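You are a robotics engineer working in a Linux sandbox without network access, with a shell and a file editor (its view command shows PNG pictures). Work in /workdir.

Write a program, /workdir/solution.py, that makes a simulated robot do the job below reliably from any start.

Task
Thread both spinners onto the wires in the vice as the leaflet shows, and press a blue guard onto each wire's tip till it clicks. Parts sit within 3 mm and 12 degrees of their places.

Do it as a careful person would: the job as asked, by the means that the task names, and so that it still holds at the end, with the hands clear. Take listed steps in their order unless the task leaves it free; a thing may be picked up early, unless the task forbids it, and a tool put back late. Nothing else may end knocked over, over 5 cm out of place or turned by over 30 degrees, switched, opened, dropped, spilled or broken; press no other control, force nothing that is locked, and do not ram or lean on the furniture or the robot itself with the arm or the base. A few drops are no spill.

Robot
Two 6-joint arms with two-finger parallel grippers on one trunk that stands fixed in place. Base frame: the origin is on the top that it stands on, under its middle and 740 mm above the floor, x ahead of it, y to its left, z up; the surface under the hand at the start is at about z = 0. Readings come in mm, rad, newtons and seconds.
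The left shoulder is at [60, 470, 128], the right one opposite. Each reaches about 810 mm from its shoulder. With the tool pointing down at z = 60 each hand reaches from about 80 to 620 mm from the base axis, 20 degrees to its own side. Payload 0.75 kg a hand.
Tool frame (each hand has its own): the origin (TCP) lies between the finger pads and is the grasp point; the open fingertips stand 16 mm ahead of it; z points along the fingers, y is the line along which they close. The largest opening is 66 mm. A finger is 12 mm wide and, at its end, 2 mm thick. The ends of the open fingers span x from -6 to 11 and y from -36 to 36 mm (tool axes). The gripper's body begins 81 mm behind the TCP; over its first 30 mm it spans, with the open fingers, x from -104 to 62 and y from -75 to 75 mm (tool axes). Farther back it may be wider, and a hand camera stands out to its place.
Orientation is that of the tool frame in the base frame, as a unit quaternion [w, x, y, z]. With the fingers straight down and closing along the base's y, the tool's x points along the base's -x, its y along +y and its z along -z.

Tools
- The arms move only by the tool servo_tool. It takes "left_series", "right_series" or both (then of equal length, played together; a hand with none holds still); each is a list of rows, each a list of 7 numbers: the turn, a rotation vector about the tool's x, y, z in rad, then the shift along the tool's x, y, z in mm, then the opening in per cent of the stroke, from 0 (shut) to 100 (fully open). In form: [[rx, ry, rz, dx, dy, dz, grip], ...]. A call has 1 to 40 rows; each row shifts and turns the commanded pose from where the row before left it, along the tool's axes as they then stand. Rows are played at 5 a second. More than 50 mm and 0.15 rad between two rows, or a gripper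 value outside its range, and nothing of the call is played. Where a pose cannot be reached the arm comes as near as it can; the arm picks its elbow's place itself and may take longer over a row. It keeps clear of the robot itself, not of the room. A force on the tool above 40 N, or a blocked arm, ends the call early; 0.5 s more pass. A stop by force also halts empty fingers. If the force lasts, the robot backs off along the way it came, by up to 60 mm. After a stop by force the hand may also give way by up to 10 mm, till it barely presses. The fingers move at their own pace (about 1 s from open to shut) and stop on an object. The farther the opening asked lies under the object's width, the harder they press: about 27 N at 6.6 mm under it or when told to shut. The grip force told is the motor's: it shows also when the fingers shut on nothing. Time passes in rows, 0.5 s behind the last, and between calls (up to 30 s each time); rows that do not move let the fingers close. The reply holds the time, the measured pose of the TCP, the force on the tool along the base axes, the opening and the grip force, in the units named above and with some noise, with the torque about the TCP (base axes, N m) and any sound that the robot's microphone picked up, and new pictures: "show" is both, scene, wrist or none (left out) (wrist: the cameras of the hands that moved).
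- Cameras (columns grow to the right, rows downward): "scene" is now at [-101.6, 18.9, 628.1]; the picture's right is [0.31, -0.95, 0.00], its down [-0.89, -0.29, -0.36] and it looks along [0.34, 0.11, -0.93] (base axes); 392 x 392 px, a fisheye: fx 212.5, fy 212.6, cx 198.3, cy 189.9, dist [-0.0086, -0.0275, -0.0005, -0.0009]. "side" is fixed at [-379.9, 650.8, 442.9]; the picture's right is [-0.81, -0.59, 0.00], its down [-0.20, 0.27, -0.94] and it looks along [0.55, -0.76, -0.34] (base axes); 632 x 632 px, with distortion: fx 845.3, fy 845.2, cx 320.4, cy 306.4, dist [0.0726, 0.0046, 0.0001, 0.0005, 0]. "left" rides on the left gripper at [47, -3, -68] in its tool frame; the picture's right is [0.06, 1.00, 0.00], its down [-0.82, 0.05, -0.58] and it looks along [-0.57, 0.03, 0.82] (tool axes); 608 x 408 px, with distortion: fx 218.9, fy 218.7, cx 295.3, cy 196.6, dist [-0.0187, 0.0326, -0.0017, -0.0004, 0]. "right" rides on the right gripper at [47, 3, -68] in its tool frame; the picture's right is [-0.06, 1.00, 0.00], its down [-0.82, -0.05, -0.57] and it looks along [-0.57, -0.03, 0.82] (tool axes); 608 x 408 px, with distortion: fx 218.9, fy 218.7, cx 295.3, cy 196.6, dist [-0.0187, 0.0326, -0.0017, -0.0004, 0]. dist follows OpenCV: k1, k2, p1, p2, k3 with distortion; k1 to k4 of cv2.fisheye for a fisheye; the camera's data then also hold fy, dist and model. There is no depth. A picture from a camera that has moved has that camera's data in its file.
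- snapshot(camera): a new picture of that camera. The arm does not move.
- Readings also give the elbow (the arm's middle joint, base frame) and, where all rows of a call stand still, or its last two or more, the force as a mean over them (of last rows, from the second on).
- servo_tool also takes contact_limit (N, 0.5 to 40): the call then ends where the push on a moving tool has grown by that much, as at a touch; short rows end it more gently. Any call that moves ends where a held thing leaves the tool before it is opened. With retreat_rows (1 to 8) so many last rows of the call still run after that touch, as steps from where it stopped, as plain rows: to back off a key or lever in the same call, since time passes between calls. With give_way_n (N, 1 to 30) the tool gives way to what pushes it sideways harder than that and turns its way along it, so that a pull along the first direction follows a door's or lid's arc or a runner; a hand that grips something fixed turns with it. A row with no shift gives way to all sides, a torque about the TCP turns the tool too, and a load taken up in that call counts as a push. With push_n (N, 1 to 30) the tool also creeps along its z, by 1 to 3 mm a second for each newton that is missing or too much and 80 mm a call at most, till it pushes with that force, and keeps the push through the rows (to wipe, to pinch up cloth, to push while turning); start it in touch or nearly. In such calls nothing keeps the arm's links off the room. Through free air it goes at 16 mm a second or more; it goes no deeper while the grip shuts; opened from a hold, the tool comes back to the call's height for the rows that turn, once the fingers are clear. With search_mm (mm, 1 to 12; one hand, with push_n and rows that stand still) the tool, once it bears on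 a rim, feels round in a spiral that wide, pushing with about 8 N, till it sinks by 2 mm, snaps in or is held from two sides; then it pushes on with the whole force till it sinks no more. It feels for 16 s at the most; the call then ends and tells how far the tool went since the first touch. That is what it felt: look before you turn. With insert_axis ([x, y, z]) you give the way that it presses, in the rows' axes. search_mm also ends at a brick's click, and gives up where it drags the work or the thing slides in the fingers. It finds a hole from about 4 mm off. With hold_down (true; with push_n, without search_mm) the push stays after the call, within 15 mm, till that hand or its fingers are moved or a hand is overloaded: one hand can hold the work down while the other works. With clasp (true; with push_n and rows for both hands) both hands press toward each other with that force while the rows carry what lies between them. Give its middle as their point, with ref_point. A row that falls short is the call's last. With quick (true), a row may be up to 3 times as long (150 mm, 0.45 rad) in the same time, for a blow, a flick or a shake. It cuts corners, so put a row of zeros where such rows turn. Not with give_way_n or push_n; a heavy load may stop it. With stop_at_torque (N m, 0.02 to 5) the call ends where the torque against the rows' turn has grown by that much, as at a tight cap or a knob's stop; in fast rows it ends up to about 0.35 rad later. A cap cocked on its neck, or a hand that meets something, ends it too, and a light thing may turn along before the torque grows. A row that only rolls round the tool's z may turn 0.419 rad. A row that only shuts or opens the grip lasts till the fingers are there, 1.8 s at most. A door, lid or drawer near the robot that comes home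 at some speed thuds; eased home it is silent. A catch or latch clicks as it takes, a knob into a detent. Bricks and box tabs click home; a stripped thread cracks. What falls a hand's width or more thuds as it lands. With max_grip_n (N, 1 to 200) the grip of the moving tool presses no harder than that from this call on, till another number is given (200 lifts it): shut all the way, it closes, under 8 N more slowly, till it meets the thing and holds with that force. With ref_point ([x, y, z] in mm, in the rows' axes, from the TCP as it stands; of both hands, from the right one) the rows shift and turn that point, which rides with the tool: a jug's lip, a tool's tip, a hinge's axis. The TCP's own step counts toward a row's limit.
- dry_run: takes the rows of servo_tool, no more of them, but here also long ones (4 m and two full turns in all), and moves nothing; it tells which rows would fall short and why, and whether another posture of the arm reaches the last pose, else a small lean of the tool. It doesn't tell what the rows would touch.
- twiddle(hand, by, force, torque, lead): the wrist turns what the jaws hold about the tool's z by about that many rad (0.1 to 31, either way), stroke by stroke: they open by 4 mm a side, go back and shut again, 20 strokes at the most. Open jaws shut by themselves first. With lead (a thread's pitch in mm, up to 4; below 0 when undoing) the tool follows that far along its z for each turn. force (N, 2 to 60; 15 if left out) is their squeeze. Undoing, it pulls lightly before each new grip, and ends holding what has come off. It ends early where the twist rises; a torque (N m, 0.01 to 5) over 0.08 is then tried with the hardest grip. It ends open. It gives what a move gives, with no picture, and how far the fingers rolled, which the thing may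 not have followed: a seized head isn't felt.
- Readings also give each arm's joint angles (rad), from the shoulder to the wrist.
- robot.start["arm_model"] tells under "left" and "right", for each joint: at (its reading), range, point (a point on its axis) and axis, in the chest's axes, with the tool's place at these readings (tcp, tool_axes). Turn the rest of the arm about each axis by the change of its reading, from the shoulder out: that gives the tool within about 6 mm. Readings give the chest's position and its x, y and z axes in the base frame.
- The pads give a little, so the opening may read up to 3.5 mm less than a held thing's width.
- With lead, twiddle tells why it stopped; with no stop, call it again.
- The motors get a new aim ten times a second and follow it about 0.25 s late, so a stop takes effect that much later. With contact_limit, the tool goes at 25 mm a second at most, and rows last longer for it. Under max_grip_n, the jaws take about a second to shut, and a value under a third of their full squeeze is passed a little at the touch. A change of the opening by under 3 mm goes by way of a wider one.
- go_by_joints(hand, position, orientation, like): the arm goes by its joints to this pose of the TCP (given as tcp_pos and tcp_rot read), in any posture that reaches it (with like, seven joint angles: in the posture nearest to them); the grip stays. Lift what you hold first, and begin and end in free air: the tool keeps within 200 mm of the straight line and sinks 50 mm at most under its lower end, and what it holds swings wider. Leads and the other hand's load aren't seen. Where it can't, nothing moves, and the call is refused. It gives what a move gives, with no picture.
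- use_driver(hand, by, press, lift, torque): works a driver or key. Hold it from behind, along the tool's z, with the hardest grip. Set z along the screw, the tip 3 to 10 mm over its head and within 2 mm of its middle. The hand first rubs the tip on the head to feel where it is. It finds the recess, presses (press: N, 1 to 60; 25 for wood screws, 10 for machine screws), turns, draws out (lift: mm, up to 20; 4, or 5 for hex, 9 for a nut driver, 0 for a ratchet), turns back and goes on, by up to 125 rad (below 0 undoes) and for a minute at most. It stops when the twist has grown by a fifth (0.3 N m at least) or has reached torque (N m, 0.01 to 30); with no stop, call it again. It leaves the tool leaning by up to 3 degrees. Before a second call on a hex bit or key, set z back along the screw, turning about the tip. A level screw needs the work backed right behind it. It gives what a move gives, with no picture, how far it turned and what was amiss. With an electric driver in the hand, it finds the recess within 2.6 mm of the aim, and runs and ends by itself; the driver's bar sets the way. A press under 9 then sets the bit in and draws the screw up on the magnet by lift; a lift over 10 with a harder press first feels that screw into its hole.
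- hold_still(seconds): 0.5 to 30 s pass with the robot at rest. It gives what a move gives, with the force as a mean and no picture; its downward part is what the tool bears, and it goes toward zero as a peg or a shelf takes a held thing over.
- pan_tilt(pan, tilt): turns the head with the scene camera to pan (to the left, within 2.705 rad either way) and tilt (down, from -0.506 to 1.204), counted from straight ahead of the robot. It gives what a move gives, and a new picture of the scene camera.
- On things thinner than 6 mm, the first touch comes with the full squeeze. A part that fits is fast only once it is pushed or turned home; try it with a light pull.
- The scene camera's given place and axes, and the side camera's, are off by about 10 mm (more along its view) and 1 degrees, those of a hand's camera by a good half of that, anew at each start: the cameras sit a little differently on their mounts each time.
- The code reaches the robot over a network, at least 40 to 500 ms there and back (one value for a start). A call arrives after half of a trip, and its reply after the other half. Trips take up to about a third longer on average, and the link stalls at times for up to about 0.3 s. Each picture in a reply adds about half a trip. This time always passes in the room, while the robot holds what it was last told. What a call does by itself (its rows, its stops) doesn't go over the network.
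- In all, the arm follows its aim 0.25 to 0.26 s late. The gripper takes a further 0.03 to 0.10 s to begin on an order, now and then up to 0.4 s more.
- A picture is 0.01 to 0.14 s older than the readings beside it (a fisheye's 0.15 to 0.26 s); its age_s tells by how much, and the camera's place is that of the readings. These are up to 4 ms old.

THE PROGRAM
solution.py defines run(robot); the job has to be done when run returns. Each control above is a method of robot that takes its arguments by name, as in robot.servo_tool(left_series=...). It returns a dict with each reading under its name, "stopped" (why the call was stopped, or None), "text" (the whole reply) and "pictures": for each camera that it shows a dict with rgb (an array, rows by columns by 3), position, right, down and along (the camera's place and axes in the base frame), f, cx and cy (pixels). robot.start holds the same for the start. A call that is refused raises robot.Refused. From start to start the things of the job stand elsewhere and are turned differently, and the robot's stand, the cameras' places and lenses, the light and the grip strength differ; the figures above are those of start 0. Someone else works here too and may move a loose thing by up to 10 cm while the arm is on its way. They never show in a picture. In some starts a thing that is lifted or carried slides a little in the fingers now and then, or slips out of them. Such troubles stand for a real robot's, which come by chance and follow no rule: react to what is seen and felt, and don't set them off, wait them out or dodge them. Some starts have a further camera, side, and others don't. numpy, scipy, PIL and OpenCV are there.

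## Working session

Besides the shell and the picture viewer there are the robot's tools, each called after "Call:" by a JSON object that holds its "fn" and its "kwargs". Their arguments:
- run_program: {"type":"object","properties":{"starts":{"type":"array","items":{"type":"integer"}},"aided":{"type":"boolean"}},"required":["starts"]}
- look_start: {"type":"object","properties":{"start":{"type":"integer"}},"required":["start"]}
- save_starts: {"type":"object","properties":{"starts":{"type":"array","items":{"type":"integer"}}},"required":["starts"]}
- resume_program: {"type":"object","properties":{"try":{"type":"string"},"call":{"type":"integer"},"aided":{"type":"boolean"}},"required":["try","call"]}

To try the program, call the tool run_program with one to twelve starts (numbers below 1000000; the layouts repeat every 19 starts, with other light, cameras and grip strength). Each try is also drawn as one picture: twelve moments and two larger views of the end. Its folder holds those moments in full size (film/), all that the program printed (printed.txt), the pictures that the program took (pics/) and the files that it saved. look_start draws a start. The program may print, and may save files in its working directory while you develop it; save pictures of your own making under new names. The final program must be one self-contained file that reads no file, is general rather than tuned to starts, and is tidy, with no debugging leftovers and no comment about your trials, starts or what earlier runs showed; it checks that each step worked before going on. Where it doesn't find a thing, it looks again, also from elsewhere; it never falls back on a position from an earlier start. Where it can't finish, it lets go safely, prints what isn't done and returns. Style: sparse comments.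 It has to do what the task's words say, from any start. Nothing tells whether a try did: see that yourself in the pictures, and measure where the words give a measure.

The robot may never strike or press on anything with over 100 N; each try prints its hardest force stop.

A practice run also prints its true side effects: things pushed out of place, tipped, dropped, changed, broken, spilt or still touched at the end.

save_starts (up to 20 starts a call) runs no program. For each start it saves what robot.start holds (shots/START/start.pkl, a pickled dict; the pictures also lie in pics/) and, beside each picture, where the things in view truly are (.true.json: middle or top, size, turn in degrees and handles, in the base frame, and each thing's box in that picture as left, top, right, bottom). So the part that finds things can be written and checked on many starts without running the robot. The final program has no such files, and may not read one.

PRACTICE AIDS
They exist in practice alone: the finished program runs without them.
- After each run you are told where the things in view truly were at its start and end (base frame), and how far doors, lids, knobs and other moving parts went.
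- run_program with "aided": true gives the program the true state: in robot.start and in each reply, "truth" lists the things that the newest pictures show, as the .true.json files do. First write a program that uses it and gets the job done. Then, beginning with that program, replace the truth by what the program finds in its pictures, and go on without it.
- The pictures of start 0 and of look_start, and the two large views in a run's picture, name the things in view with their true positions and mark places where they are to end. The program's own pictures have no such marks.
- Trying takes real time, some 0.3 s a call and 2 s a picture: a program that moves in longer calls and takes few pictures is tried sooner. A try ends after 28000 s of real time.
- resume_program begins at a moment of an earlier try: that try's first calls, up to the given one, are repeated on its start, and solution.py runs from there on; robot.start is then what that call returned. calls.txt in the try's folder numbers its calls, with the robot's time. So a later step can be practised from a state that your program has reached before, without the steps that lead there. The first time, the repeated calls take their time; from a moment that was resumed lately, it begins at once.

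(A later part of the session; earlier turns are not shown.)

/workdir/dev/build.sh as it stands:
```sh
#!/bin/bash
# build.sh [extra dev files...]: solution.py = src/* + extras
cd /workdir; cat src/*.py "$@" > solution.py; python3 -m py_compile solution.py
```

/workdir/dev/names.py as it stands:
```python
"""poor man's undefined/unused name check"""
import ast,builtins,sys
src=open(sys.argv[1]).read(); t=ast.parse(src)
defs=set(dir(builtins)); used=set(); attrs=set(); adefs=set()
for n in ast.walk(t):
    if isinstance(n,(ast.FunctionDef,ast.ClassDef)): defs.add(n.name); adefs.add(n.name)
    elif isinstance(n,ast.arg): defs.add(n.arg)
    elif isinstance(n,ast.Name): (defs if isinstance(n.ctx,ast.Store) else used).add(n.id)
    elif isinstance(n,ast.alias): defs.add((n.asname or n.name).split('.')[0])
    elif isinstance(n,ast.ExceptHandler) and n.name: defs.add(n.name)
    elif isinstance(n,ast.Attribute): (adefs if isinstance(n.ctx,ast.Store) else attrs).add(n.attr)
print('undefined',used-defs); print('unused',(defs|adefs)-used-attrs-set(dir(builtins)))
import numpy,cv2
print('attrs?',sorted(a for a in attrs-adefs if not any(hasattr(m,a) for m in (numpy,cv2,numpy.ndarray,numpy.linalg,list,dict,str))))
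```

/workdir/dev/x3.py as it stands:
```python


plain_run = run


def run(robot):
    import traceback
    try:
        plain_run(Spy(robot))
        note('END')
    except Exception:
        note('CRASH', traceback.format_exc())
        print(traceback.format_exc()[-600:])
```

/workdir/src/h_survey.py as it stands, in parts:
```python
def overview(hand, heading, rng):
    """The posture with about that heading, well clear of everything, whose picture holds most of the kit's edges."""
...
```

```bash
cd /workdir && cat src/b_view.py src/c_arm.py src/d_kit.py
```

```text
class View:
    """A picture with its lens and the camera's pose T in the kit's frame."""

    def __init__(self, picture, T):
        self.rgb = cv2.GaussianBlur(np.asarray(picture['rgb'], np.float32), (0, 0), 0.5)
        self.size = np.array(self.rgb.shape[1::-1])
        self.f = np.array([picture['f'], picture.get('fy', picture['f'])])
        self.c = np.array([picture['cx'], picture['cy']])
        self.dist = np.array(picture.get('dist', np.zeros(5)), float)
        self.fisheye = picture.get('model') == 'fisheye'
        self.T = T
        self.hidden = np.zeros(self.rgb.shape[:2], np.uint8)

    @property
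    def eye(self):
        return self.T[:3, 3]

    def local(self, points):
        return (np.asarray(points, float) - self.eye) @ self.T[:3, :3]

    def project(self, points):
        P, k = self.local(points), self.dist
        if self.fisheye:
            r = np.hypot(P[..., 0], P[..., 1]) + 1e-9
            a = np.arctan2(r, P[..., 2])
            return P[..., :2] * (a * np.polyval([*k[3::-1], 1], a * a) / r)[..., None] * self.f + self.c
        z = np.maximum(P[..., 2], np.hypot(P[..., 0], P[..., 1]) / 2.5 + 1e-6)
        x, y = P[..., 0] / z, P[..., 1] / z
        r2 = x * x + y * y
        g = 1 + r2 * (k[0] + r2 * (k[1] + r2 * k[4]))
        return np.stack([x * g + 2 * k[2] * x * y + k[3] * (r2 + 2 * x * x),
                         y * g + 2 * k[3] * x * y + k[2] * (r2 + 2 * y * y)], -1) * self.f + self.c

    def shows(self, pixels, margin=3):
        uv = np.asarray(pixels)
        i = np.clip(np.round(uv), 0, self.size - 1).astype(int)
        return np.all((uv >= margin) & (uv <= self.size - 1 - margin), -1) & (self.hidden[i[..., 1], i[..., 0]] == 0)

    def hull(self, vertices):
        """Indices of the vertices that make up the outline of a convex body, clockwise in the picture."""
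        P = self.local(vertices)
        return cv2.convexHull((P[:, :2] / np.maximum(P[:, 2:], 1)).astype(np.float32), returnPoints=False)[:, 0]

    def paint(self, mask, vertices, margin=0):
        ring = vertices[self.hull(vertices)]
        ring = np.linspace(ring, np.roll(ring, -1, 0), 6, endpoint=False, axis=1).reshape(-1, 3)
        polygon = [np.round(self.project(ring) * 16).astype(np.int32)]
        cv2.fillPoly(mask, polygon, 1, shift=4)
        if margin:
            cv2.polylines(mask, polygon, True, 1, 2 * margin, shift=4)
        return mask


def sample(image, pixels):
    uv = np.asarray(pixels, np.float32)
    flat = uv.reshape(-1, uv.shape[-2], 2) if uv.ndim > 2 else uv[None]
    out = cv2.remap(image, flat, None, cv2.INTER_LINEAR, borderMode=cv2.BORDER_REPLICATE)
    return out.reshape(uv.shape[:-1] + image.shape[2:])


def camera_frame(picture):
    axes = np.array([picture['right'], picture['down'], picture['along']], float).T
    return frame(Rotation.from_matrix(axes).as_matrix(), picture['position'])


def ramp(x, low, high):
    return np.clip((x - low) / (high - low), 0, 1)


def outline(view, vertices, spacing=2.0):
    """Points and tangents along the outline of a convex body."""
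    ring = vertices[view.hull(vertices)]
    ring = np.vstack([ring, ring[:1]])
    along = np.r_[0, np.cumsum(np.linalg.norm(np.diff(view.project(ring), axis=0), axis=1) + 1e-6)]
    at = np.linspace(0, along[-1], int(np.clip(along[-1] / spacing, 8, 300)), endpoint=False)
    i = np.searchsorted(along, at, 'right') - 1
    side = ring[i + 1] - ring[i]
    return ring[i] + side * ((at - along[i]) / (along[i + 1] - along[i]))[:, None], unit(side)


def line(a, b, spacing):
    count = int(np.linalg.norm(np.subtract(b, a)) / spacing) + 1
    points = np.linspace(a, b, 2 * count + 1)[1::2]
    return points, np.tile(unit(np.subtract(b, a)), (count, 1))


class Edges:
    """Steps in a picture across outline points (inside on the tangent's right), rated by cue(inner, outer)."""

    def __init__(self, view, points, tangents, cue, reach, weight=1.0):
        uv = view.project(points)
        seen = view.shows(uv)
        self.points, uv = points[seen], uv[seen]
        self.count, self.weight, self.uv = len(uv), weight, uv
        if not self.count:
            return
        along = unit(view.project(self.points + 0.05 * tangents[seen]) - uv)
        self.normal = along[:, ::-1] * [1, -1]
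        self.slope = np.einsum('nij,nj->ni', view.project(self.points[:, None] + 0.05 * np.eye(3)) - uv[:, None],
                               self.normal) / 0.05
        steps = np.arange(-reach - 2, reach + 2.1, 0.5)
        across = uv[:, None] + steps[:, None] * self.normal[:, None]
        colour = sum(sample(view.rgb, across + k * along[:, None]) for k in (-0.8, 0, 0.8)) / 3
        rise = np.linalg.norm(colour[:, 2:] - colour[:, :-2], axis=-1)[:, 2:-2]
        before, here, after = rise[:, :-2], rise[:, 1:-1], rise[:, 2:]
        peak = (here > before) & (here >= after) & view.shows(across[:, 4:-4], 2)
        self.offset = steps[4:-4] + 0.25 * (before - after) / np.minimum(before + after - 2 * here, -1e-6) * peak
        inner, outer = np.log(colour[:, :-8] + 12), np.log(colour[:, 8:] + 12)
        sharp = here / (np.linalg.norm(colour[:, 4:-4], axis=-1) + 40)
        self.strength = peak * ramp(sharp, 0.015, 0.09) * cue(inner, outer)
        best = np.argsort(-self.strength, axis=1)[:, :6]
        self.offset, self.strength = (np.take_along_axis(a, best, 1) for a in (self.offset, self.strength))

    def motion(self, centre):
        """Change of the offsets when the points shift, and turn about the centre."""
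        return np.hstack([self.slope, np.cross(self.points - centre, self.slope)])


def settle(groups, rates, start, stiffness, widths):
    """Step that lays the outlines on their edges, against a prior that is `start` away; also its information and fit."""
    J = np.vstack(rates)
    offset, strength = np.vstack([g.offset for g in groups]), np.vstack([g.strength for g in groups])
    weight = np.concatenate([np.full(g.count, g.weight) for g in groups])
    step = np.zeros(J.shape[1])
    for width in widths:
        near = strength * np.exp(-0.5 * ((offset - (J @ step)[:, None]) / width) ** 2)
        total = near.sum(1)
        w = weight * total / (total + 0.15) / (1.5 * width) ** 2
        information = J.T @ (J * w[:, None])
        step = np.linalg.solve(information + stiffness, J.T @ (w * (near * offset).sum(1) / (total + 1e-9)) + stiffness @ start)
    return step, information, near.max(1)


def narrowing(reach):
    return np.geomspace(max(reach / 2, 0.8), max(reach / 8, 0.7), 7)


UPPER, FOREARM, HAND = np.array([59.55, 0, 300]), 300, 200
LOW = np.array([-2.6, -0.9, 0.4, -2.9, 0.25, -2.97])
HIGH = np.array([2.6, 1.17, 2.9, 2.9, 2.13, 2.97])
FRICTION = np.array([4.5, 12, 11, 4.5, 4.5, 6]) / 1000
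LEVERS = np.array([2, 2, 2, 1, 1, 0.5])
OPEN, FINGERTIP, PINCH = 66.0, 15.2, np.array([3.2, 0, 11.5])


def spin(axis, angle):
    c, s = np.cos(angle), np.sin(angle)
    i, j = (axis + 1) % 3, (axis + 2) % 3
    R = np.zeros(np.shape(angle) + (3, 3))
    R[..., axis, axis], R[..., i, i], R[..., j, j], R[..., j, i], R[..., i, j] = 1, c, c, s, -s
    return R


def links(q):
    """Axes of the six links and the places of elbow, wrist and TCP from the shoulder, for one posture or many."""
    axes = [spin(2, q[..., 0])]
    for j, axis in enumerate((1, 1, 2, 1, 2), 1):
        axes.append(axes[-1] @ spin(axis, q[..., j]))
    elbow = axes[1] @ UPPER
    wrist = elbow + FOREARM * axes[2][..., 2]
    return axes, elbow, wrist, wrist + HAND * axes[5][..., 2]


def forward(q):
    axes, _, _, tcp = links(q)
    return frame(axes[5], tcp)


def jacobian(q):
    axes, elbow, wrist, tcp = links(q)
    turn = np.array([R[:, axis] for R, axis in zip(axes, (2, 1, 1, 2, 1, 2))])
    lever = tcp - np.array([0 * tcp, 0 * tcp, elbow, wrist, wrist, wrist])
    return np.vstack([np.cross(turn, lever).T, turn.T])


def backward(T):
    """The elbow-up posture for a pose of the TCP from the shoulder; None if it is out of reach."""
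    w = T[:3, 3] - HAND * T[:3, 2]
    reach, upper, crank = np.linalg.norm(w), np.linalg.norm(UPPER), np.arctan2(UPPER[0], UPPER[2])
    if not 100 < reach < upper + FOREARM - 1:
        return None
    pan = np.arctan2(w[1], w[0])
    lift = np.arctan2(np.hypot(*w[:2]), w[2]) - np.arccos((upper ** 2 + reach ** 2 - FOREARM ** 2) / (2 * upper * reach))
    bend = np.pi - np.arccos((upper ** 2 + FOREARM ** 2 - reach ** 2) / (2 * upper * FOREARM))
    R = (spin(2, pan) @ spin(1, lift + bend)).T @ T[:3, :3]
    return np.array([pan, lift - crank, bend + crank, np.arctan2(R[1, 2], R[0, 2]),
                     np.arccos(np.clip(R[2, 2], -1, 1)), np.arctan2(R[2, 1], -R[2, 0])])


def hand_balls(opening):
    """Spheres (x, y, z, radius) that cover the gripper, in its tool frame."""
    balls = [[0, 0, -92, 22], [-8, 0, -118, 38], [-50, 0, -118, 22], [-85, 0, -113, 32], [52, 0, -80, 17],
             [30, 0, -110, 25], [0, 0, -160, 40], [0, 0, -200, 42]]
    for side in (-1, 1):
        balls += [[0, side * y, -90, 21] for y in (30, 62)]
        balls += [[x, side * (opening / 2 + y), z, r] for x, y, z, r in (
            (0, 1.3, 13.2, 2), (3.3, 1.3, 13.2, 2), (6.6, 1.3, 13.2, 2), (-0.5, 3, 7, 4), (6.5, 3, 7, 4),
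            (-2.5, 5, -1, 5.5), (7, 5, -1, 5.5), (-5, 8, -12, 8), (7, 8, -12, 8), (0, 14, -30, 19),
            (0, 22, -50, 27), (0, 22, -72, 24))]
    return np.array(balls, float)


def stride(postures, pace=1.0):
    """Postures along straight lines in joint space, no farther apart than a row may go."""
    out = [postures[0]]
    for a, b in zip(postures, postures[1:]):
        axes, _, _, tcp = links(np.linspace(a, b, 9))
        turn = np.linalg.norm(np.diff(axes[5], axis=0), axis=(1, 2)).max() / np.sqrt(2)
        need = 8 * max(np.linalg.norm(np.diff(tcp, axis=0), axis=1).max() / 44, turn / 0.135)
        out += list(np.linspace(a, b, int(max(need, np.abs(b - a).max() / 0.16) / pace) + 2)[1:])
    return np.array(out)


def finger(side, opening):
    """Corners of a finger's tapering end, and of the block at its root."""
    tip = np.array([[8.3, 0, 0], [-1.6, 0, 0], [-1.6, 1.7, 0], [8.3, 1.7, 0]]) + FINGERTIP * EZ
    taper = np.array([[0.2, 0.1, -1], [-0.36, 0.1, -1], [-0.36, 0.44, -1], [0.2, 0.44, -1]])
    root = [(x, y, z) for x in (-26, 20) for y, z in ((4, -33), (36, -38), (4, -62), (50, -62))]
    return [(np.array(p) + [0, opening / 2, 0]) * [1, side, 1] for p in (np.vstack([tip, tip + 62 * taper]), root)]


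def fit_mount(view, mount):
    """The camera's pose on the gripper, from the outline of the open fingers."""
    sides = []
    for side in (-1, 1):
        c = finger(side, OPEN)[0]
        for a, b in ((c[3] + (c[7] - c[3]) * 0.5, c[3]), (c[0], c[1]), (c[1], c[1] + (c[5] - c[1]) * 0.5)):
            points, tangents = line(a + unit(b - a), b - unit(b - a), 0.8)
            sides.append((points, -side * tangents))
    view.T = mount
    for reach in (40, 30, 16, 8, 4, 3):
        edges = Edges(view, *map(np.vstack, zip(*sides)), dark_to_light, reach)
        step, _, fit = settle([edges], [-edges.motion(view.eye)], gap(mount, view.T),
                              np.diag(np.array([4, 4, 4, 0.004, 0.004, 0.004]) ** -2.0), narrowing(reach))
        view.T = nudge(view.T, step)
    return view.T, fit.mean()


BOARD, BOARD_TOP = np.array([104.6, 309.7]), 9
VICE, VICE_TOP = np.array([[-84.6, -84.5], [-15.6, 84.5]]), 37.4
PEGS = np.array([(u, v) for u in (-29, 23, 75) for v in (-140, 140, 200)]
                + [(-29, -200), (23, -200), (23, -260), (75, -225), (23, 260), (75, 260)], float)
BEAD_Z, COLLET_TOP = 22, 67


def lathe(profile, count=24):
    """Vertices of a body turned about z from (radius, height) pairs."""
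    a = np.arange(count) * 2 * np.pi / count
    return np.vstack([np.c_[r * np.cos(a), r * np.sin(a), np.full(count, z)] for r, z in profile])


BEAD = lathe([(np.sqrt(6.35 ** 2 - z * z), z) for z in np.linspace(-5, 5, 9)])
COLLAR = lathe([(12, 39.5), (12, 45)], 32)
WIRES = {'long': np.array([-50, 50, 193.0]), 'short': np.array([-50, -50, 173.3])}


def warmth(c):
    return c[..., 0] - c[..., 2]


def any_step(inner, outer):
    return ramp(np.linalg.norm(inner - outer, axis=-1), 0.08, 0.35)


def wood_to_bench(inner, outer):
    return ramp(warmth(inner) - warmth(outer), 0.1, 0.3) * ramp(outer[..., 2] - inner[..., 2], -0.3, -0.1)


def top_to_side(inner, outer):
    return ramp(inner[..., 0] - outer[..., 0], 0.1, 0.3) * ramp(warmth(inner), 0.35, 0.55)


def vice_to_wood(inner, outer):
    return ramp(outer[..., 0] - inner[..., 0], 0.3, 0.6) * ramp(warmth(outer) - warmth(inner), 0.0, 0.2)


def dark_to_light(inner, outer):
    return ramp((outer - inner).mean(-1), 0.15, 0.5) * ramp(inner.mean(-1), 4.7, 4.3)


def tinted(channel):
    def cue(inner, outer):
        step = inner - outer
        return ramp(step[..., channel] - step.mean(-1), 0.04, 0.15)
    return cue


def top_sides(view, low, high, z):
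    """The four top edges of a box, each with whether the side below it faces the camera."""
    corners = np.array([[low[0], low[1], z], [low[0], high[1], z], [high[0], high[1], z], [high[0], low[1], z]], float)
    for a, b in zip(corners, np.roll(corners, -1, 0)):
        yield a, b, np.cross(EZ, b - a) @ (view.eye - a) > 0


def landmarks(view, reach, beads):
    groups = []
    for a, b, facing in top_sides(view, -BOARD, BOARD, BOARD_TOP):
        groups.append(Edges(view, *line(a, b, 4), top_to_side if facing else wood_to_bench, reach, 0.5 if facing else 1))
    for a, b, facing in top_sides(view, *VICE, VICE_TOP):
        if not facing:
            groups.append(Edges(view, *line(a + 4 * unit(b - a), b - 4 * unit(b - a), 3), vice_to_wood, reach))
        elif reach > 8:
            groups.append(Edges(view, *line(a - 28 * EZ, b - 28 * EZ, 3), vice_to_wood, reach))
    for channel, tip in enumerate(WIRES.values()):
        groups.append(Edges(view, *outline(view, COLLAR + tip * [1, 1, 0]), tinted(channel), reach))
    if reach < 8:
        groups += [Edges(view, *outline(view, BEAD + place), any_step, reach) for place in beads]
    return [g for g in groups if g.count]


def locate(view, stiffness, reaches, beads=()):
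    """Correct the camera's pose by the kit's edges; gives the information gained and the number of matches."""
    guess, information, matched = view.T, np.zeros((6, 6)), 0
    for reach in reaches:
        groups = landmarks(view, reach, beads)
        if groups:
            step, information, fit = settle(groups, [-g.motion(view.eye) for g in groups], gap(guess, view.T),
                                            stiffness, narrowing(reach))
            view.T, matched = nudge(view.T, step), fit.sum()
    return information, matched


def find_kit(picture):
    """The robot's base frame as seen from the kit, by the head camera; None if the board doesn't show."""
    view, cell, best, found = View(picture, camera_frame(picture)), 5, 0.4, None
    u, v = np.mgrid[-150:151:cell, -355:356:cell]
    pattern = np.where((abs(u) < BOARD[0]) & (abs(v) < BOARD[1]), 1, -1).astype(np.float32)
    pattern[(u > VICE[0, 0]) & (u < VICE[1, 0]) & (abs(v) < VICE[1, 1])] = -1.5
    u, v = np.mgrid[-330:331:cell, -600:601:cell]
    for yaw in np.arange(-24, 25, 2) * DEG:
        trial = frame(rot(EZ * yaw), [280, 0, 0])
        colour = np.log(sample(view.rgb, view.project(carry(trial, np.dstack([u, v, 0 * u + BOARD_TOP])))) + 12)
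        match = cv2.matchTemplate(warmth(colour) + 0.5 * colour[..., 0], pattern, cv2.TM_CCOEFF_NORMED)
        _, score, _, (j, i) = cv2.minMaxLoc(match)
        if score > best:
            best, found = score, trial @ frame(p=[u[i, j] + 150, v[i, j] + 355, 0])
    if found is None:
        return None
    head = view.T
    view.T = inverse(found) @ head
    locate(view, np.diag(np.array([12, 12, 12, 0.02, 0.02, 0.03]) ** -2.0), (10, 5, 3))
    kit = head @ inverse(view.T)
    return inverse(frame(rot(EZ * rotvec(kit[:3, :3])[2]), kit[:3, 3] * [1, 1, 0]))
```

```bash
cd /workdir && dev/build.sh dev/spy.py dev/x3.py && python3 dev/names.py solution.py; cp -r src data/keep/src_run024
```

```text
undefined set()
unused {'__init__', 'time', '__getattr__', 'os', '_'}
attrs? ['as_matrix', 'as_quat', 'as_rotvec', 'default_rng', 'dirichlet', 'findall', 'flush', 'format_exc', 'from_matrix', 'from_quat', 'go_by_joints', 'integers', 'pan_tilt', 'permutation', 'servo_tool', 'uniform', 'write']
```

Call:
{"fn": "run_program", "kwargs": {"starts": [152,153,155,157,159,161,162,164,166,169], "aided": true}}

```text
start 152: the program ran to its end; ended at 1327 s after 524 calls; force stops 0; side effects: none; picture: runs/024_start152/film.png
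truly, at the start (base frame, mm): red sleeve middle [92.0, 95.0, 18.0], turned 121.0 degrees; black bead middle [193.0, 149.0, 22.0], turned -90.0 degrees; brass spinner body middle [90.0, -188.0, 22.0], turned -41.0 degrees; yellow bead middle [245.0, 89.0, 22.0], turned -90.0 degrees; brass bell weight middle [185.0, -85.0, 16.0], turned 139.0 degrees; red bead middle [141.0, 149.0, 22.0], turned -90.0 degrees; silver twin blade middle [39.0, -214.0, 6.0], turned -9.0 degrees; red bead middle [245.0, 209.0, 22.0], turned -90.0 degrees; green sleeve middle [337.0, -97.0, 9.0], turned 81.0 degrees; white bead middle [193.0, 89.0, 22.0], turned -90.0 degrees; silver spinner body middle [155.0, -230.0, 19.0], turned 57.0 degrees; orange bead middle [245.0, 149.0, 22.0], turned -90.0 degrees; yellow bead middle [141.0, 89.0, 22.0], turned -90.0 degrees; brass twin blade middle [285.0, -190.0, 6.0], turned -106.0 degrees; black bead middle [193.0, 209.0, 22.0], turned -90.0 degrees; blue tip guard middle [151.0, 268.0, 8.0], turned -160.0 degrees
truly, at the end (base frame, mm): red sleeve middle [120.0, -1.0, 76.0], turned -112.0 degrees; black bead middle [120.0, -1.0, 90.0], turned -165.0 degrees; brass spinner body middle [120.0, -1.0, 108.0], turned -113.0 degrees; yellow bead middle [121.0, -101.0, 131.0], turned -1.0 degrees; brass bell weight middle [119.0, -1.0, 138.0], turned 29.0 degrees; red bead middle [121.0, -1.0, 172.0], turned 0.0 degrees; silver twin blade middle [120.0, -2.0, 161.0], turned -90.0 degrees; red bead middle [120.0, -1.0, 149.0], turned 173.0 degrees; green sleeve middle [120.0, -102.0, 76.0], turned 156.0 degrees; white bead middle [120.0, -101.0, 90.0], turned 172.0 degrees; silver spinner body middle [120.0, -102.0, 105.0], turned -163.0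 degrees; orange bead middle [120.0, -102.0, 120.0], turned 150.0 degrees; yellow bead middle [120.0, -2.0, 126.0], turned 148.0 degrees; brass twin blade middle [120.0, -101.0, 142.0], turned -90.0 degrees; black bead middle [120.0, -101.0, 153.0], turned 65.0 degrees; blue tip guard middle [120.0, -1.0, 192.0], turned -41.0 degrees
Trying again: stopped in row 6 (right hand): the held thing left the tool; the commanded pose is now the measured one
Trying again: the brass blade was not caught by the fingers
Both spinners are threaded and their guards have clicked home.

start 153: the program ran to its end; ended at 1007 s after 406 calls; force stops 0; side effects: none; picture: runs/024_start153/film.png
truly, at the start (base frame, mm): red sleeve middle [362.0, -34.0, 9.0], turned 34.0 degrees; black bead middle [243.0, 149.0, 22.0], turned -90.0 degrees; yellow bead middle [295.0, 89.0, 22.0], turned -90.0 degrees; brass bell weight middle [345.0, -243.0, 7.0], turned 166.0 degrees; red bead middle [191.0, 149.0, 22.0], turned -90.0 degrees; silver twin blade middle [145.0, -207.0, 15.0], turned 34.0 degrees; red bead middle [295.0, 209.0, 22.0], turned -90.0 degrees; green sleeve middle [396.0, -130.0, 9.0], turned 96.0 degrees; white bead middle [243.0, 89.0, 22.0], turned -90.0 degrees; silver spinner body middle [153.0, -259.0, 19.0], turned 54.0 degrees; orange bead middle [295.0, 149.0, 22.0], turned -90.0 degrees; yellow bead middle [191.0, 89.0, 22.0], turned -90.0 degrees; black bead middle [243.0, 209.0, 22.0], turned -90.0 degrees; blue tip guard middle [290.0, -158.0, 17.0], turned 85.0 degrees; blue tip guard middle [374.0, 60.0, 8.0], turned 34.0 degrees; spinner leaflet middle [524.0, -70.0, 133.0], turned -92.0 degrees
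truly, at the end (base frame, mm): red sleeve middle [171.0, -1.0, 76.0], turned 92.0 degrees; black bead middle [170.0, -101.0, 153.0], turned 139.0 degrees; brass spinner body middle [170.0, 0.0, 108.0], turned 31.0 degrees; yellow bead middle [170.0, -101.0, 131.0], turned 1.0 degrees; brass bell weight middle [171.0, -1.0, 138.0], turned -98.0 degrees; red bead middle [170.0, -1.0, 149.0], turned 45.0 degrees; silver twin blade middle [171.0, -1.0, 161.0], turned 91.0 degrees; red bead middle [171.0, 0.0, 172.0], turned 0.0 degrees; green sleeve middle [170.0, -100.0, 76.0], turned 171.0 degrees; white bead middle [170.0, -101.0, 90.0], turned 149.0 degrees; silver spinner body middle [170.0, -101.0, 105.0], turned 143.0 degrees; orange bead middle [170.0, -100.0, 120.0], turned 15.0 degrees; yellow bead middle [170.0, -1.0, 126.0], turned 150.0 degrees; brass twin blade middle [170.0, -101.0, 142.0], turned -89.0 degrees; black bead middle [170.0, -2.0, 90.0], turned 62.0 degrees; blue tip guard middle [170.0, -1.0, 192.0], turned 175.0 degrees
Both spinners are threaded and their guards have clicked home.

start 155: the program ran to its end; ended at 1161 s after 450 calls; force stops 0; side effects: none; picture: runs/024_start155/film.png
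truly, at the start (base frame, mm): red sleeve middle [139.0, 59.0, 18.0], turned -51.0 degrees; black bead middle [243.0, 149.0, 22.0], turned -90.0 degrees; brass spinner body middle [162.0, 120.0, 22.0], turned -87.0 degrees; yellow bead middle [295.0, 89.0, 22.0], turned -90.0 degrees; brass bell weight middle [73.0, -68.0, 7.0], turned 166.0 degrees; red bead middle [191.0, 149.0, 22.0], turned -90.0 degrees; silver twin blade middle [143.0, -296.0, 15.0], turned 107.0 degrees; red bead middle [295.0, 209.0, 22.0], turned -90.0 degrees; green sleeve middle [225.0, -47.0, 18.0], turned -166.0 degrees; white bead middle [243.0, 89.0, 22.0], turned -90.0 degrees; silver spinner body middle [310.0, -94.0, 19.0], turned -75.0 degrees; orange bead middle [295.0, 149.0, 22.0], turned -90.0 degrees; yellow bead middle [191.0, 89.0, 22.0], turned -90.0 degrees; brass twin blade middle [377.0, -219.0, 6.0], turned -39.0 degrees; black bead middle [243.0, 209.0, 22.0], turned -90.0 degrees; blue tip guard middle [340.0, -49.0, 8.0], turned 159.0 degrees
truly, at the end (base frame, mm): red sleeve middle [169.0, -1.0, 76.0], turned 59.0 degrees; black bead middle [170.0, -1.0, 90.0], turned -1.0 degrees; brass spinner body middle [171.0, -2.0, 108.0], turned 143.0 degrees; yellow bead middle [170.0, -100.0, 131.0], turned 20.0 degrees; brass bell weight middle [170.0, -1.0, 138.0], turned -137.0 degrees; red bead middle [171.0, -1.0, 172.0], turned 1.0 degrees; silver twin blade middle [171.0, -1.0, 161.0], turned 91.0 degrees; red bead middle [171.0, 0.0, 149.0], turned 14.0 degrees; green sleeve middle [170.0, -100.0, 76.0], turned 22.0 degrees; white bead middle [170.0, -100.0, 90.0], turned 128.0 degrees; silver spinner body middle [170.0, -102.0, 105.0], turned 112.0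 degrees; orange bead middle [170.0, -102.0, 120.0], turned 61.0 degrees; yellow bead middle [171.0, -1.0, 126.0], turned -2.0 degrees; brass twin blade middle [170.0, -100.0, 142.0], turned 91.0 degrees; black bead middle [170.0, -102.0, 153.0], turned 149.0 degrees; blue tip guard middle [170.0, -101.0, 173.0], turned -111.0 degrees
Trying again: the brass blade is no longer where it was
Both spinners are threaded and their guards have clicked home.

start 157: the program ran to its end; ended at 1119 s after 412 calls; force stops 0; side effects: none; picture: runs/024_start157/film.png
truly, at the start (base frame, mm): red sleeve middle [388.0, -174.0, 9.0], turned 121.0 degrees; black bead middle [293.0, 149.0, 22.0], turned -90.0 degrees; yellow bead middle [345.0, 89.0, 22.0], turned -90.0 degrees; brass bell weight middle [325.0, -267.0, 16.0], turned 151.0 degrees; red bead middle [241.0, 149.0, 22.0], turned -90.0 degrees; silver twin blade middle [256.0, -232.0, 15.0], turned 103.0 degrees; red bead middle [345.0, 209.0, 22.0], turned -90.0 degrees; green sleeve middle [215.0, -311.0, 18.0], turned 14.0 degrees; white bead middle [293.0, 89.0, 22.0], turned -90.0 degrees; silver spinner body middle [448.0, -259.0, 10.0], turned -136.0 degrees; orange bead middle [345.0, 149.0, 22.0], turned -90.0 degrees; yellow bead middle [241.0, 89.0, 22.0], turned -90.0 degrees; brass twin blade middle [429.0, -190.0, 6.0], turned -56.0 degrees; black bead middle [293.0, 209.0, 22.0], turned -90.0 degrees; blue tip guard middle [422.0, 88.0, 8.0], turned -126.0 degrees; blue tip guard middle [436.0, 46.0, 8.0], turned 144.0 degrees
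truly, at the end (base frame, mm): red sleeve middle [220.0, 0.0, 76.0], turned -103.0 degrees; black bead middle [220.0, -101.0, 153.0], turned 46.0 degrees; brass spinner body middle [220.0, -1.0, 108.0], turned -142.0 degrees; yellow bead middle [220.0, -100.0, 131.0], turned 164.0 degrees; brass bell weight middle [220.0, 0.0, 138.0], turned 25.0 degrees; red bead middle [221.0, -1.0, 149.0], turned 0.0 degrees; silver twin blade middle [220.0, -1.0, 161.0], turned -90.0 degrees; red bead middle [220.0, -1.0, 172.0], turned 117.0 degrees; green sleeve middle [220.0, -100.0, 76.0], turned -53.0 degrees; white bead middle [220.0, -100.0, 90.0], turned -165.0 degrees; silver spinner body middle [219.0, -101.0, 105.0], turned -25.0 degrees; orange bead middle [220.0, -100.0, 120.0], turned 165.0 degrees; yellow bead middle [220.0, 0.0, 126.0], turned 45.0 degrees; brass twin blade middle [220.0, -100.0, 142.0], turned 91.0 degrees; black bead middle [220.0, 0.0, 90.0], turned 2.0 degrees; blue tip guard middle [220.0, -1.0, 192.0], turned 174.0 degrees
Both spinners are threaded and their guards have clicked home.

start 159: the program ran to its end; ended at 1062 s after 437 calls; force stops 0; side effects: none; picture: runs/024_start159/film.png
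truly, at the start (base frame, mm): red sleeve middle [373.0, -22.0, 9.0], turned -80.0 degrees; black bead middle [243.0, 149.0, 22.0], turned -90.0 degrees; brass spinner body middle [378.0, -326.0, 13.0], turned -58.0 degrees; yellow bead middle [295.0, 89.0, 22.0], turned -90.0 degrees; brass bell weight middle [382.0, -109.0, 7.0], turned 23.0 degrees; red bead middle [191.0, 149.0, 22.0], turned -90.0 degrees; silver twin blade middle [312.0, -131.0, 15.0], turned -179.0 degrees; red bead middle [295.0, 209.0, 22.0], turned -90.0 degrees; green sleeve middle [97.0, -25.0, 9.0], turned 64.0 degrees; white bead middle [243.0, 89.0, 22.0], turned -90.0 degrees; silver spinner body middle [231.0, -19.0, 19.0], turned 154.0 degrees; orange bead middle [295.0, 149.0, 22.0], turned -90.0 degrees; yellow bead middle [191.0, 89.0, 22.0], turned -90.0 degrees; brass twin blade middle [160.0, -346.0, 15.0], turned 12.0 degrees; black bead middle [243.0, 209.0, 22.0], turned -90.0 degrees; blue tip guard middle [351.0, 203.0, 8.0], turned 150.0 degrees
truly, at the end (base frame, mm): red sleeve middle [170.0, -2.0, 76.0], turned 28.0 degrees; black bead middle [170.0, -101.0, 153.0], turned -136.0 degrees; brass spinner body middle [170.0, 0.0, 108.0], turned 79.0 degrees; yellow bead middle [170.0, -101.0, 131.0], turned -9.0 degrees; brass bell weight middle [170.0, -1.0, 138.0], turned 112.0 degrees; red bead middle [170.0, -1.0, 149.0], turned 105.0 degrees; silver twin blade middle [171.0, -1.0, 161.0], turned 90.0 degrees; red bead middle [171.0, -1.0, 172.0], turned 0.0 degrees; green sleeve middle [170.0, -101.0, 76.0], turned -170.0 degrees; white bead middle [170.0, -101.0, 90.0], turned 150.0 degrees; silver spinner body middle [170.0, -101.0, 105.0], turned -23.0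 degrees; orange bead middle [170.0, -101.0, 120.0], turned 64.0 degrees; yellow bead middle [170.0, -1.0, 126.0], turned 0.0 degrees; brass twin blade middle [170.0, -102.0, 142.0], turned -89.0 degrees; black bead middle [170.0, -1.0, 90.0], turned 0.0 degrees; blue tip guard middle [170.0, -101.0, 173.0], turned 46.0 degrees
Both spinners are threaded and their guards have clicked home.

start 161: the program ran to its end; ended at 1250 s after 453 calls; force stops 0; side effects: none; picture: runs/024_start161/film.png
truly, at the start (base frame, mm): red sleeve middle [191.0, -297.0, 5.0], turned 68.0 degrees; black bead middle [343.0, 149.0, 22.0], turned -90.0 degrees; brass spinner body middle [439.0, -368.0, 13.0], turned -53.0 degrees; yellow bead middle [395.0, 89.0, 22.0], turned -90.0 degrees; brass bell weight middle [295.0, -220.0, 16.0], turned 176.0 degrees; red bead middle [291.0, 149.0, 22.0], turned -90.0 degrees; silver twin blade middle [295.0, -359.0, 15.0], turned -178.0 degrees; red bead middle [395.0, 209.0, 22.0], turned -90.0 degrees; green sleeve middle [369.0, -97.0, 18.0], turned -163.0 degrees; white bead middle [343.0, 89.0, 22.0], turned -90.0 degrees; silver spinner body middle [192.0, -79.0, 10.0], turned 59.0 degrees; orange bead middle [395.0, 149.0, 22.0], turned -90.0 degrees; yellow bead middle [291.0, 89.0, 22.0], turned -90.0 degrees; brass twin blade middle [456.0, -204.0, 6.0], turned 94.0 degrees; black bead middle [343.0, 209.0, 22.0], turned -90.0 degrees; blue tip guard middle [206.0, -15.0, 6.0], turned 90.0 degrees
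truly, at the end (base frame, mm): red sleeve middle [270.0, 0.0, 76.0], turned -9.0 degrees; black bead middle [270.0, -101.0, 153.0], turned -120.0 degrees; brass spinner body middle [270.0, -1.0, 108.0], turned 84.0 degrees; yellow bead middle [270.0, -101.0, 131.0], turned -176.0 degrees; brass bell weight middle [270.0, -1.0, 138.0], turned 86.0 degrees; red bead middle [271.0, 0.0, 172.0], turned 14.0 degrees; silver twin blade middle [270.0, 0.0, 161.0], turned -89.0 degrees; red bead middle [271.0, -1.0, 149.0], turned 87.0 degrees; green sleeve middle [271.0, -100.0, 76.0], turned 75.0 degrees; white bead middle [271.0, -101.0, 90.0], turned 173.0 degrees; silver spinner body middle [270.0, -101.0, 105.0], turned -158.0 degrees; orange bead middle [270.0, -100.0, 120.0], turned -15.0 degrees; yellow bead middle [270.0, -1.0, 126.0], turned 0.0 degrees; brass twin blade middle [270.0, -100.0, 142.0], turned -89.0 degrees; black bead middle [270.0, -1.0, 90.0], turned 46.0 degrees; blue tip guard middle [270.0, -1.0, 192.0], turned -86.0 degrees
Both spinners are threaded and their guards have clicked home.

start 162: the program ran to its end; ended at 1104 s after 445 calls; force stops 0; side effects: none; picture: runs/024_start162/film.png
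truly, at the start (base frame, mm): red sleeve middle [162.0, -217.0, 18.0], turned -61.0 degrees; black bead middle [243.0, 149.0, 22.0], turned -90.0 degrees; brass spinner body middle [266.0, 21.0, 22.0], turned -82.0 degrees; yellow bead middle [295.0, 89.0, 22.0], turned -90.0 degrees; brass bell weight middle [259.0, -88.0, 16.0], turned 108.0 degrees; red bead middle [191.0, 149.0, 22.0], turned -90.0 degrees; silver twin blade middle [287.0, 114.0, 15.0], turned 179.0 degrees; red bead middle [295.0, 209.0, 22.0], turned -90.0 degrees; green sleeve middle [310.0, -20.0, 18.0], turned -10.0 degrees; white bead middle [243.0, 89.0, 22.0], turned -90.0 degrees; silver spinner body middle [383.0, 37.0, 10.0], turned 122.0 degrees; orange bead middle [295.0, 149.0, 22.0], turned -90.0 degrees; yellow bead middle [191.0, 89.0, 22.0], turned -90.0 degrees; black bead middle [243.0, 209.0, 22.0], turned -90.0 degrees; blue tip guard middle [381.0, -208.0, 8.0], turned -125.0 degrees; blue tip guard middle [192.0, -370.0, 8.0], turned -81.0 degrees
truly, at the end (base frame, mm): red sleeve middle [171.0, -1.0, 76.0], turned -136.0 degrees; black bead middle [170.0, -1.0, 90.0], turned 46.0 degrees; brass spinner body middle [170.0, -1.0, 108.0], turned -119.0 degrees; yellow bead middle [170.0, -101.0, 131.0], turned 2.0 degrees; brass bell weight middle [170.0, -1.0, 138.0], turned -148.0 degrees; red bead middle [170.0, 0.0, 172.0], turned 1.0 degrees; silver twin blade middle [170.0, -1.0, 161.0], turned 91.0 degrees; red bead middle [170.0, -1.0, 149.0], turned 60.0 degrees; green sleeve middle [171.0, -101.0, 76.0], turned 21.0 degrees; white bead middle [171.0, -100.0, 90.0], turned -4.0 degrees; silver spinner body middle [170.0, -101.0, 105.0], turned -146.0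 degrees; orange bead middle [170.0, -101.0, 120.0], turned 150.0 degrees; yellow bead middle [170.0, -1.0, 126.0], turned 45.0 degrees; brass twin blade middle [170.0, -101.0, 142.0], turned -90.0 degrees; black bead middle [170.0, -101.0, 153.0], turned 147.0 degrees; blue tip guard middle [170.0, -101.0, 173.0], turned -32.0 degrees
Trying again: the brass body is no longer where it was
Both spinners are threaded and their guards have clicked home.

start 164: the program ran to its end; ended at 1130 s after 474 calls; force stops 0; side effects: none; picture: runs/024_start164/film.png
truly, at the start (base frame, mm): red sleeve middle [134.0, -347.0, 18.0], turned 147.0 degrees; black bead middle [193.0, 149.0, 22.0], turned -90.0 degrees; brass spinner body middle [49.0, -237.0, 13.0], turned -74.0 degrees; yellow bead middle [245.0, 89.0, 22.0], turned -90.0 degrees; brass bell weight middle [260.0, -161.0, 16.0], turned -67.0 degrees; red bead middle [141.0, 149.0, 22.0], turned -90.0 degrees; silver twin blade middle [271.0, -235.0, 15.0], turned -132.0 degrees; red bead middle [245.0, 209.0, 22.0], turned -90.0 degrees; green sleeve middle [119.0, -178.0, 18.0], turned -126.0 degrees; white bead middle [193.0, 89.0, 22.0], turned -90.0 degrees; silver spinner body middle [292.0, 83.0, 6.0], turned -84.0 degrees; orange bead middle [245.0, 149.0, 22.0], turned -90.0 degrees; yellow bead middle [141.0, 89.0, 22.0], turned -90.0 degrees; brass twin blade middle [325.0, -36.0, 6.0], turned -85.0 degrees; black bead middle [193.0, 209.0, 22.0], turned -90.0 degrees; blue tip guard middle [316.0, -222.0, 8.0], turned -159.0 degrees
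truly, at the end (base frame, mm): red sleeve middle [120.0, -1.0, 76.0], turned 24.0 degrees; black bead middle [120.0, -1.0, 90.0], turned 106.0 degrees; brass spinner body middle [120.0, 0.0, 108.0], turned 78.0 degrees; yellow bead middle [121.0, -101.0, 131.0], turned -8.0 degrees; brass bell weight middle [120.0, -1.0, 138.0], turned 22.0 degrees; red bead middle [120.0, -1.0, 172.0], turned 104.0 degrees; silver twin blade middle [120.0, -1.0, 161.0], turned -90.0 degrees; red bead middle [120.0, -2.0, 149.0], turned -166.0 degrees; green sleeve middle [121.0, -101.0, 76.0], turned 68.0 degrees; white bead middle [120.0, -101.0, 90.0], turned -120.0 degrees; silver spinner body middle [121.0, -101.0, 105.0], turned -136.0 degrees; orange bead middle [120.0, -101.0, 120.0], turned 16.0 degrees; yellow bead middle [120.0, -2.0, 126.0], turned 156.0 degrees; brass twin blade middle [121.0, -101.0, 142.0], turned 90.0 degrees; black bead middle [121.0, -101.0, 153.0], turned 60.0 degrees; blue tip guard middle [120.0, -1.0, 192.0], turned -39.0 degrees
Trying again: the brass blade is no longer where it was
Both spinners are threaded and their guards have clicked home.

start 166: the program ran to its end; ended at 1051 s after 411 calls; force stops 0; side effects: none; picture: runs/024_start166/film.png
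truly, at the start (base frame, mm): red sleeve middle [204.0, -369.0, 9.0], turned 65.0 degrees; black bead middle [243.0, 149.0, 22.0], turned -90.0 degrees; brass spinner body middle [284.0, -332.0, 22.0], turned 83.0 degrees; yellow bead middle [295.0, 89.0, 22.0], turned -90.0 degrees; brass bell weight middle [368.0, -45.0, 8.0], turned 108.0 degrees; red bead middle [191.0, 149.0, 22.0], turned -90.0 degrees; silver twin blade middle [342.0, 70.0, 7.0], turned 143.0 degrees; red bead middle [295.0, 209.0, 22.0], turned -90.0 degrees; green sleeve middle [232.0, 40.0, 18.0], turned -148.0 degrees; white bead middle [243.0, 89.0, 22.0], turned -90.0 degrees; silver spinner body middle [348.0, -217.0, 10.0], turned -12.0 degrees; orange bead middle [295.0, 149.0, 22.0], turned -90.0 degrees; yellow bead middle [191.0, 89.0, 22.0], turned -90.0 degrees; brass twin blade middle [186.0, -205.0, 16.0], turned -134.0 degrees; black bead middle [243.0, 209.0, 22.0], turned -90.0 degrees; blue tip guard middle [99.0, -264.0, 8.0], turned -135.0 degrees
truly, at the end (base frame, mm): red sleeve middle [170.0, 0.0, 76.0], turned -155.0 degrees; black bead middle [170.0, 0.0, 90.0], turned -164.0 degrees; brass spinner body middle [170.0, 0.0, 108.0], turned -16.0 degrees; yellow bead middle [169.0, -101.0, 131.0], turned 93.0 degrees; brass bell weight middle [171.0, -1.0, 138.0], turned 44.0 degrees; red bead middle [170.0, -2.0, 149.0], turned -1.0 degrees; silver twin blade middle [170.0, -2.0, 161.0], turned 91.0 degrees; red bead middle [170.0, -2.0, 172.0], turned 106.0 degrees; green sleeve middle [170.0, -101.0, 76.0], turned 55.0 degrees; white bead middle [170.0, -101.0, 90.0], turned 150.0 degrees; silver spinner body middle [170.0, -101.0, 105.0], turned 72.0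 degrees; orange bead middle [170.0, -101.0, 120.0], turned 60.0 degrees; yellow bead middle [170.0, -2.0, 126.0], turned 60.0 degrees; brass twin blade middle [170.0, -100.0, 142.0], turned -90.0 degrees; black bead middle [169.0, -101.0, 153.0], turned 106.0 degrees; blue tip guard middle [170.0, -1.0, 192.0], turned 30.0 degrees
Both spinners are threaded and their guards have clicked home.

start 169: the program ran to its end; ended at 1137 s after 443 calls; force stops 0; side effects: none; picture: runs/024_start169/film.png
truly, at the start (base frame, mm): red sleeve middle [230.0, -385.0, 9.0], turned -99.0 degrees; black bead middle [243.0, 149.0, 22.0], turned -90.0 degrees; brass spinner body middle [144.0, 86.0, 22.0], turned 8.0 degrees; yellow bead middle [295.0, 89.0, 22.0], turned -90.0 degrees; red bead middle [191.0, 149.0, 22.0], turned -90.0 degrees; silver twin blade middle [319.0, -126.0, 15.0], turned 132.0 degrees; red bead middle [295.0, 209.0, 22.0], turned -90.0 degrees; green sleeve middle [99.0, -267.0, 9.0], turned 23.0 degrees; white bead middle [243.0, 89.0, 22.0], turned -90.0 degrees; silver spinner body middle [362.0, -318.0, 10.0], turned -46.0 degrees; orange bead middle [295.0, 149.0, 22.0], turned -90.0 degrees; yellow bead middle [191.0, 89.0, 22.0], turned -90.0 degrees; brass twin blade middle [354.0, 9.0, 6.0], turned 34.0 degrees; black bead middle [243.0, 209.0, 22.0], turned -90.0 degrees; blue tip guard middle [245.0, -149.0, 17.0], turned -26.0 degrees; blue tip guard middle [226.0, -54.0, 17.0], turned 37.0 degrees
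truly, at the end (base frame, mm): red sleeve middle [171.0, 0.0, 76.0], turned 22.0 degrees; black bead middle [170.0, 0.0, 90.0], turned 0.0 degrees; brass spinner body middle [170.0, -1.0, 108.0], turned -127.0 degrees; yellow bead middle [171.0, -101.0, 131.0], turned 0.0 degrees; brass bell weight middle [169.0, -1.0, 138.0], turned -60.0 degrees; red bead middle [170.0, -1.0, 172.0], turned 150.0 degrees; silver twin blade middle [170.0, 0.0, 161.0], turned -89.0 degrees; red bead middle [170.0, 0.0, 149.0], turned 16.0 degrees; green sleeve middle [170.0, -101.0, 76.0], turned -157.0 degrees; white bead middle [171.0, -101.0, 90.0], turned 150.0 degrees; silver spinner body middle [170.0, -101.0, 105.0], turned 58.0 degrees; orange bead middle [170.0, -101.0, 120.0], turned -121.0 degrees; yellow bead middle [171.0, -1.0, 126.0], turned 150.0 degrees; brass twin blade middle [170.0, -101.0, 142.0], turned -90.0 degrees; black bead middle [171.0, -101.0, 153.0], turned 60.0 degrees; blue tip guard middle [170.0, -1.0, 192.0], turned 139.0 degrees
Both spinners are threaded and their guards have clicked home.
```

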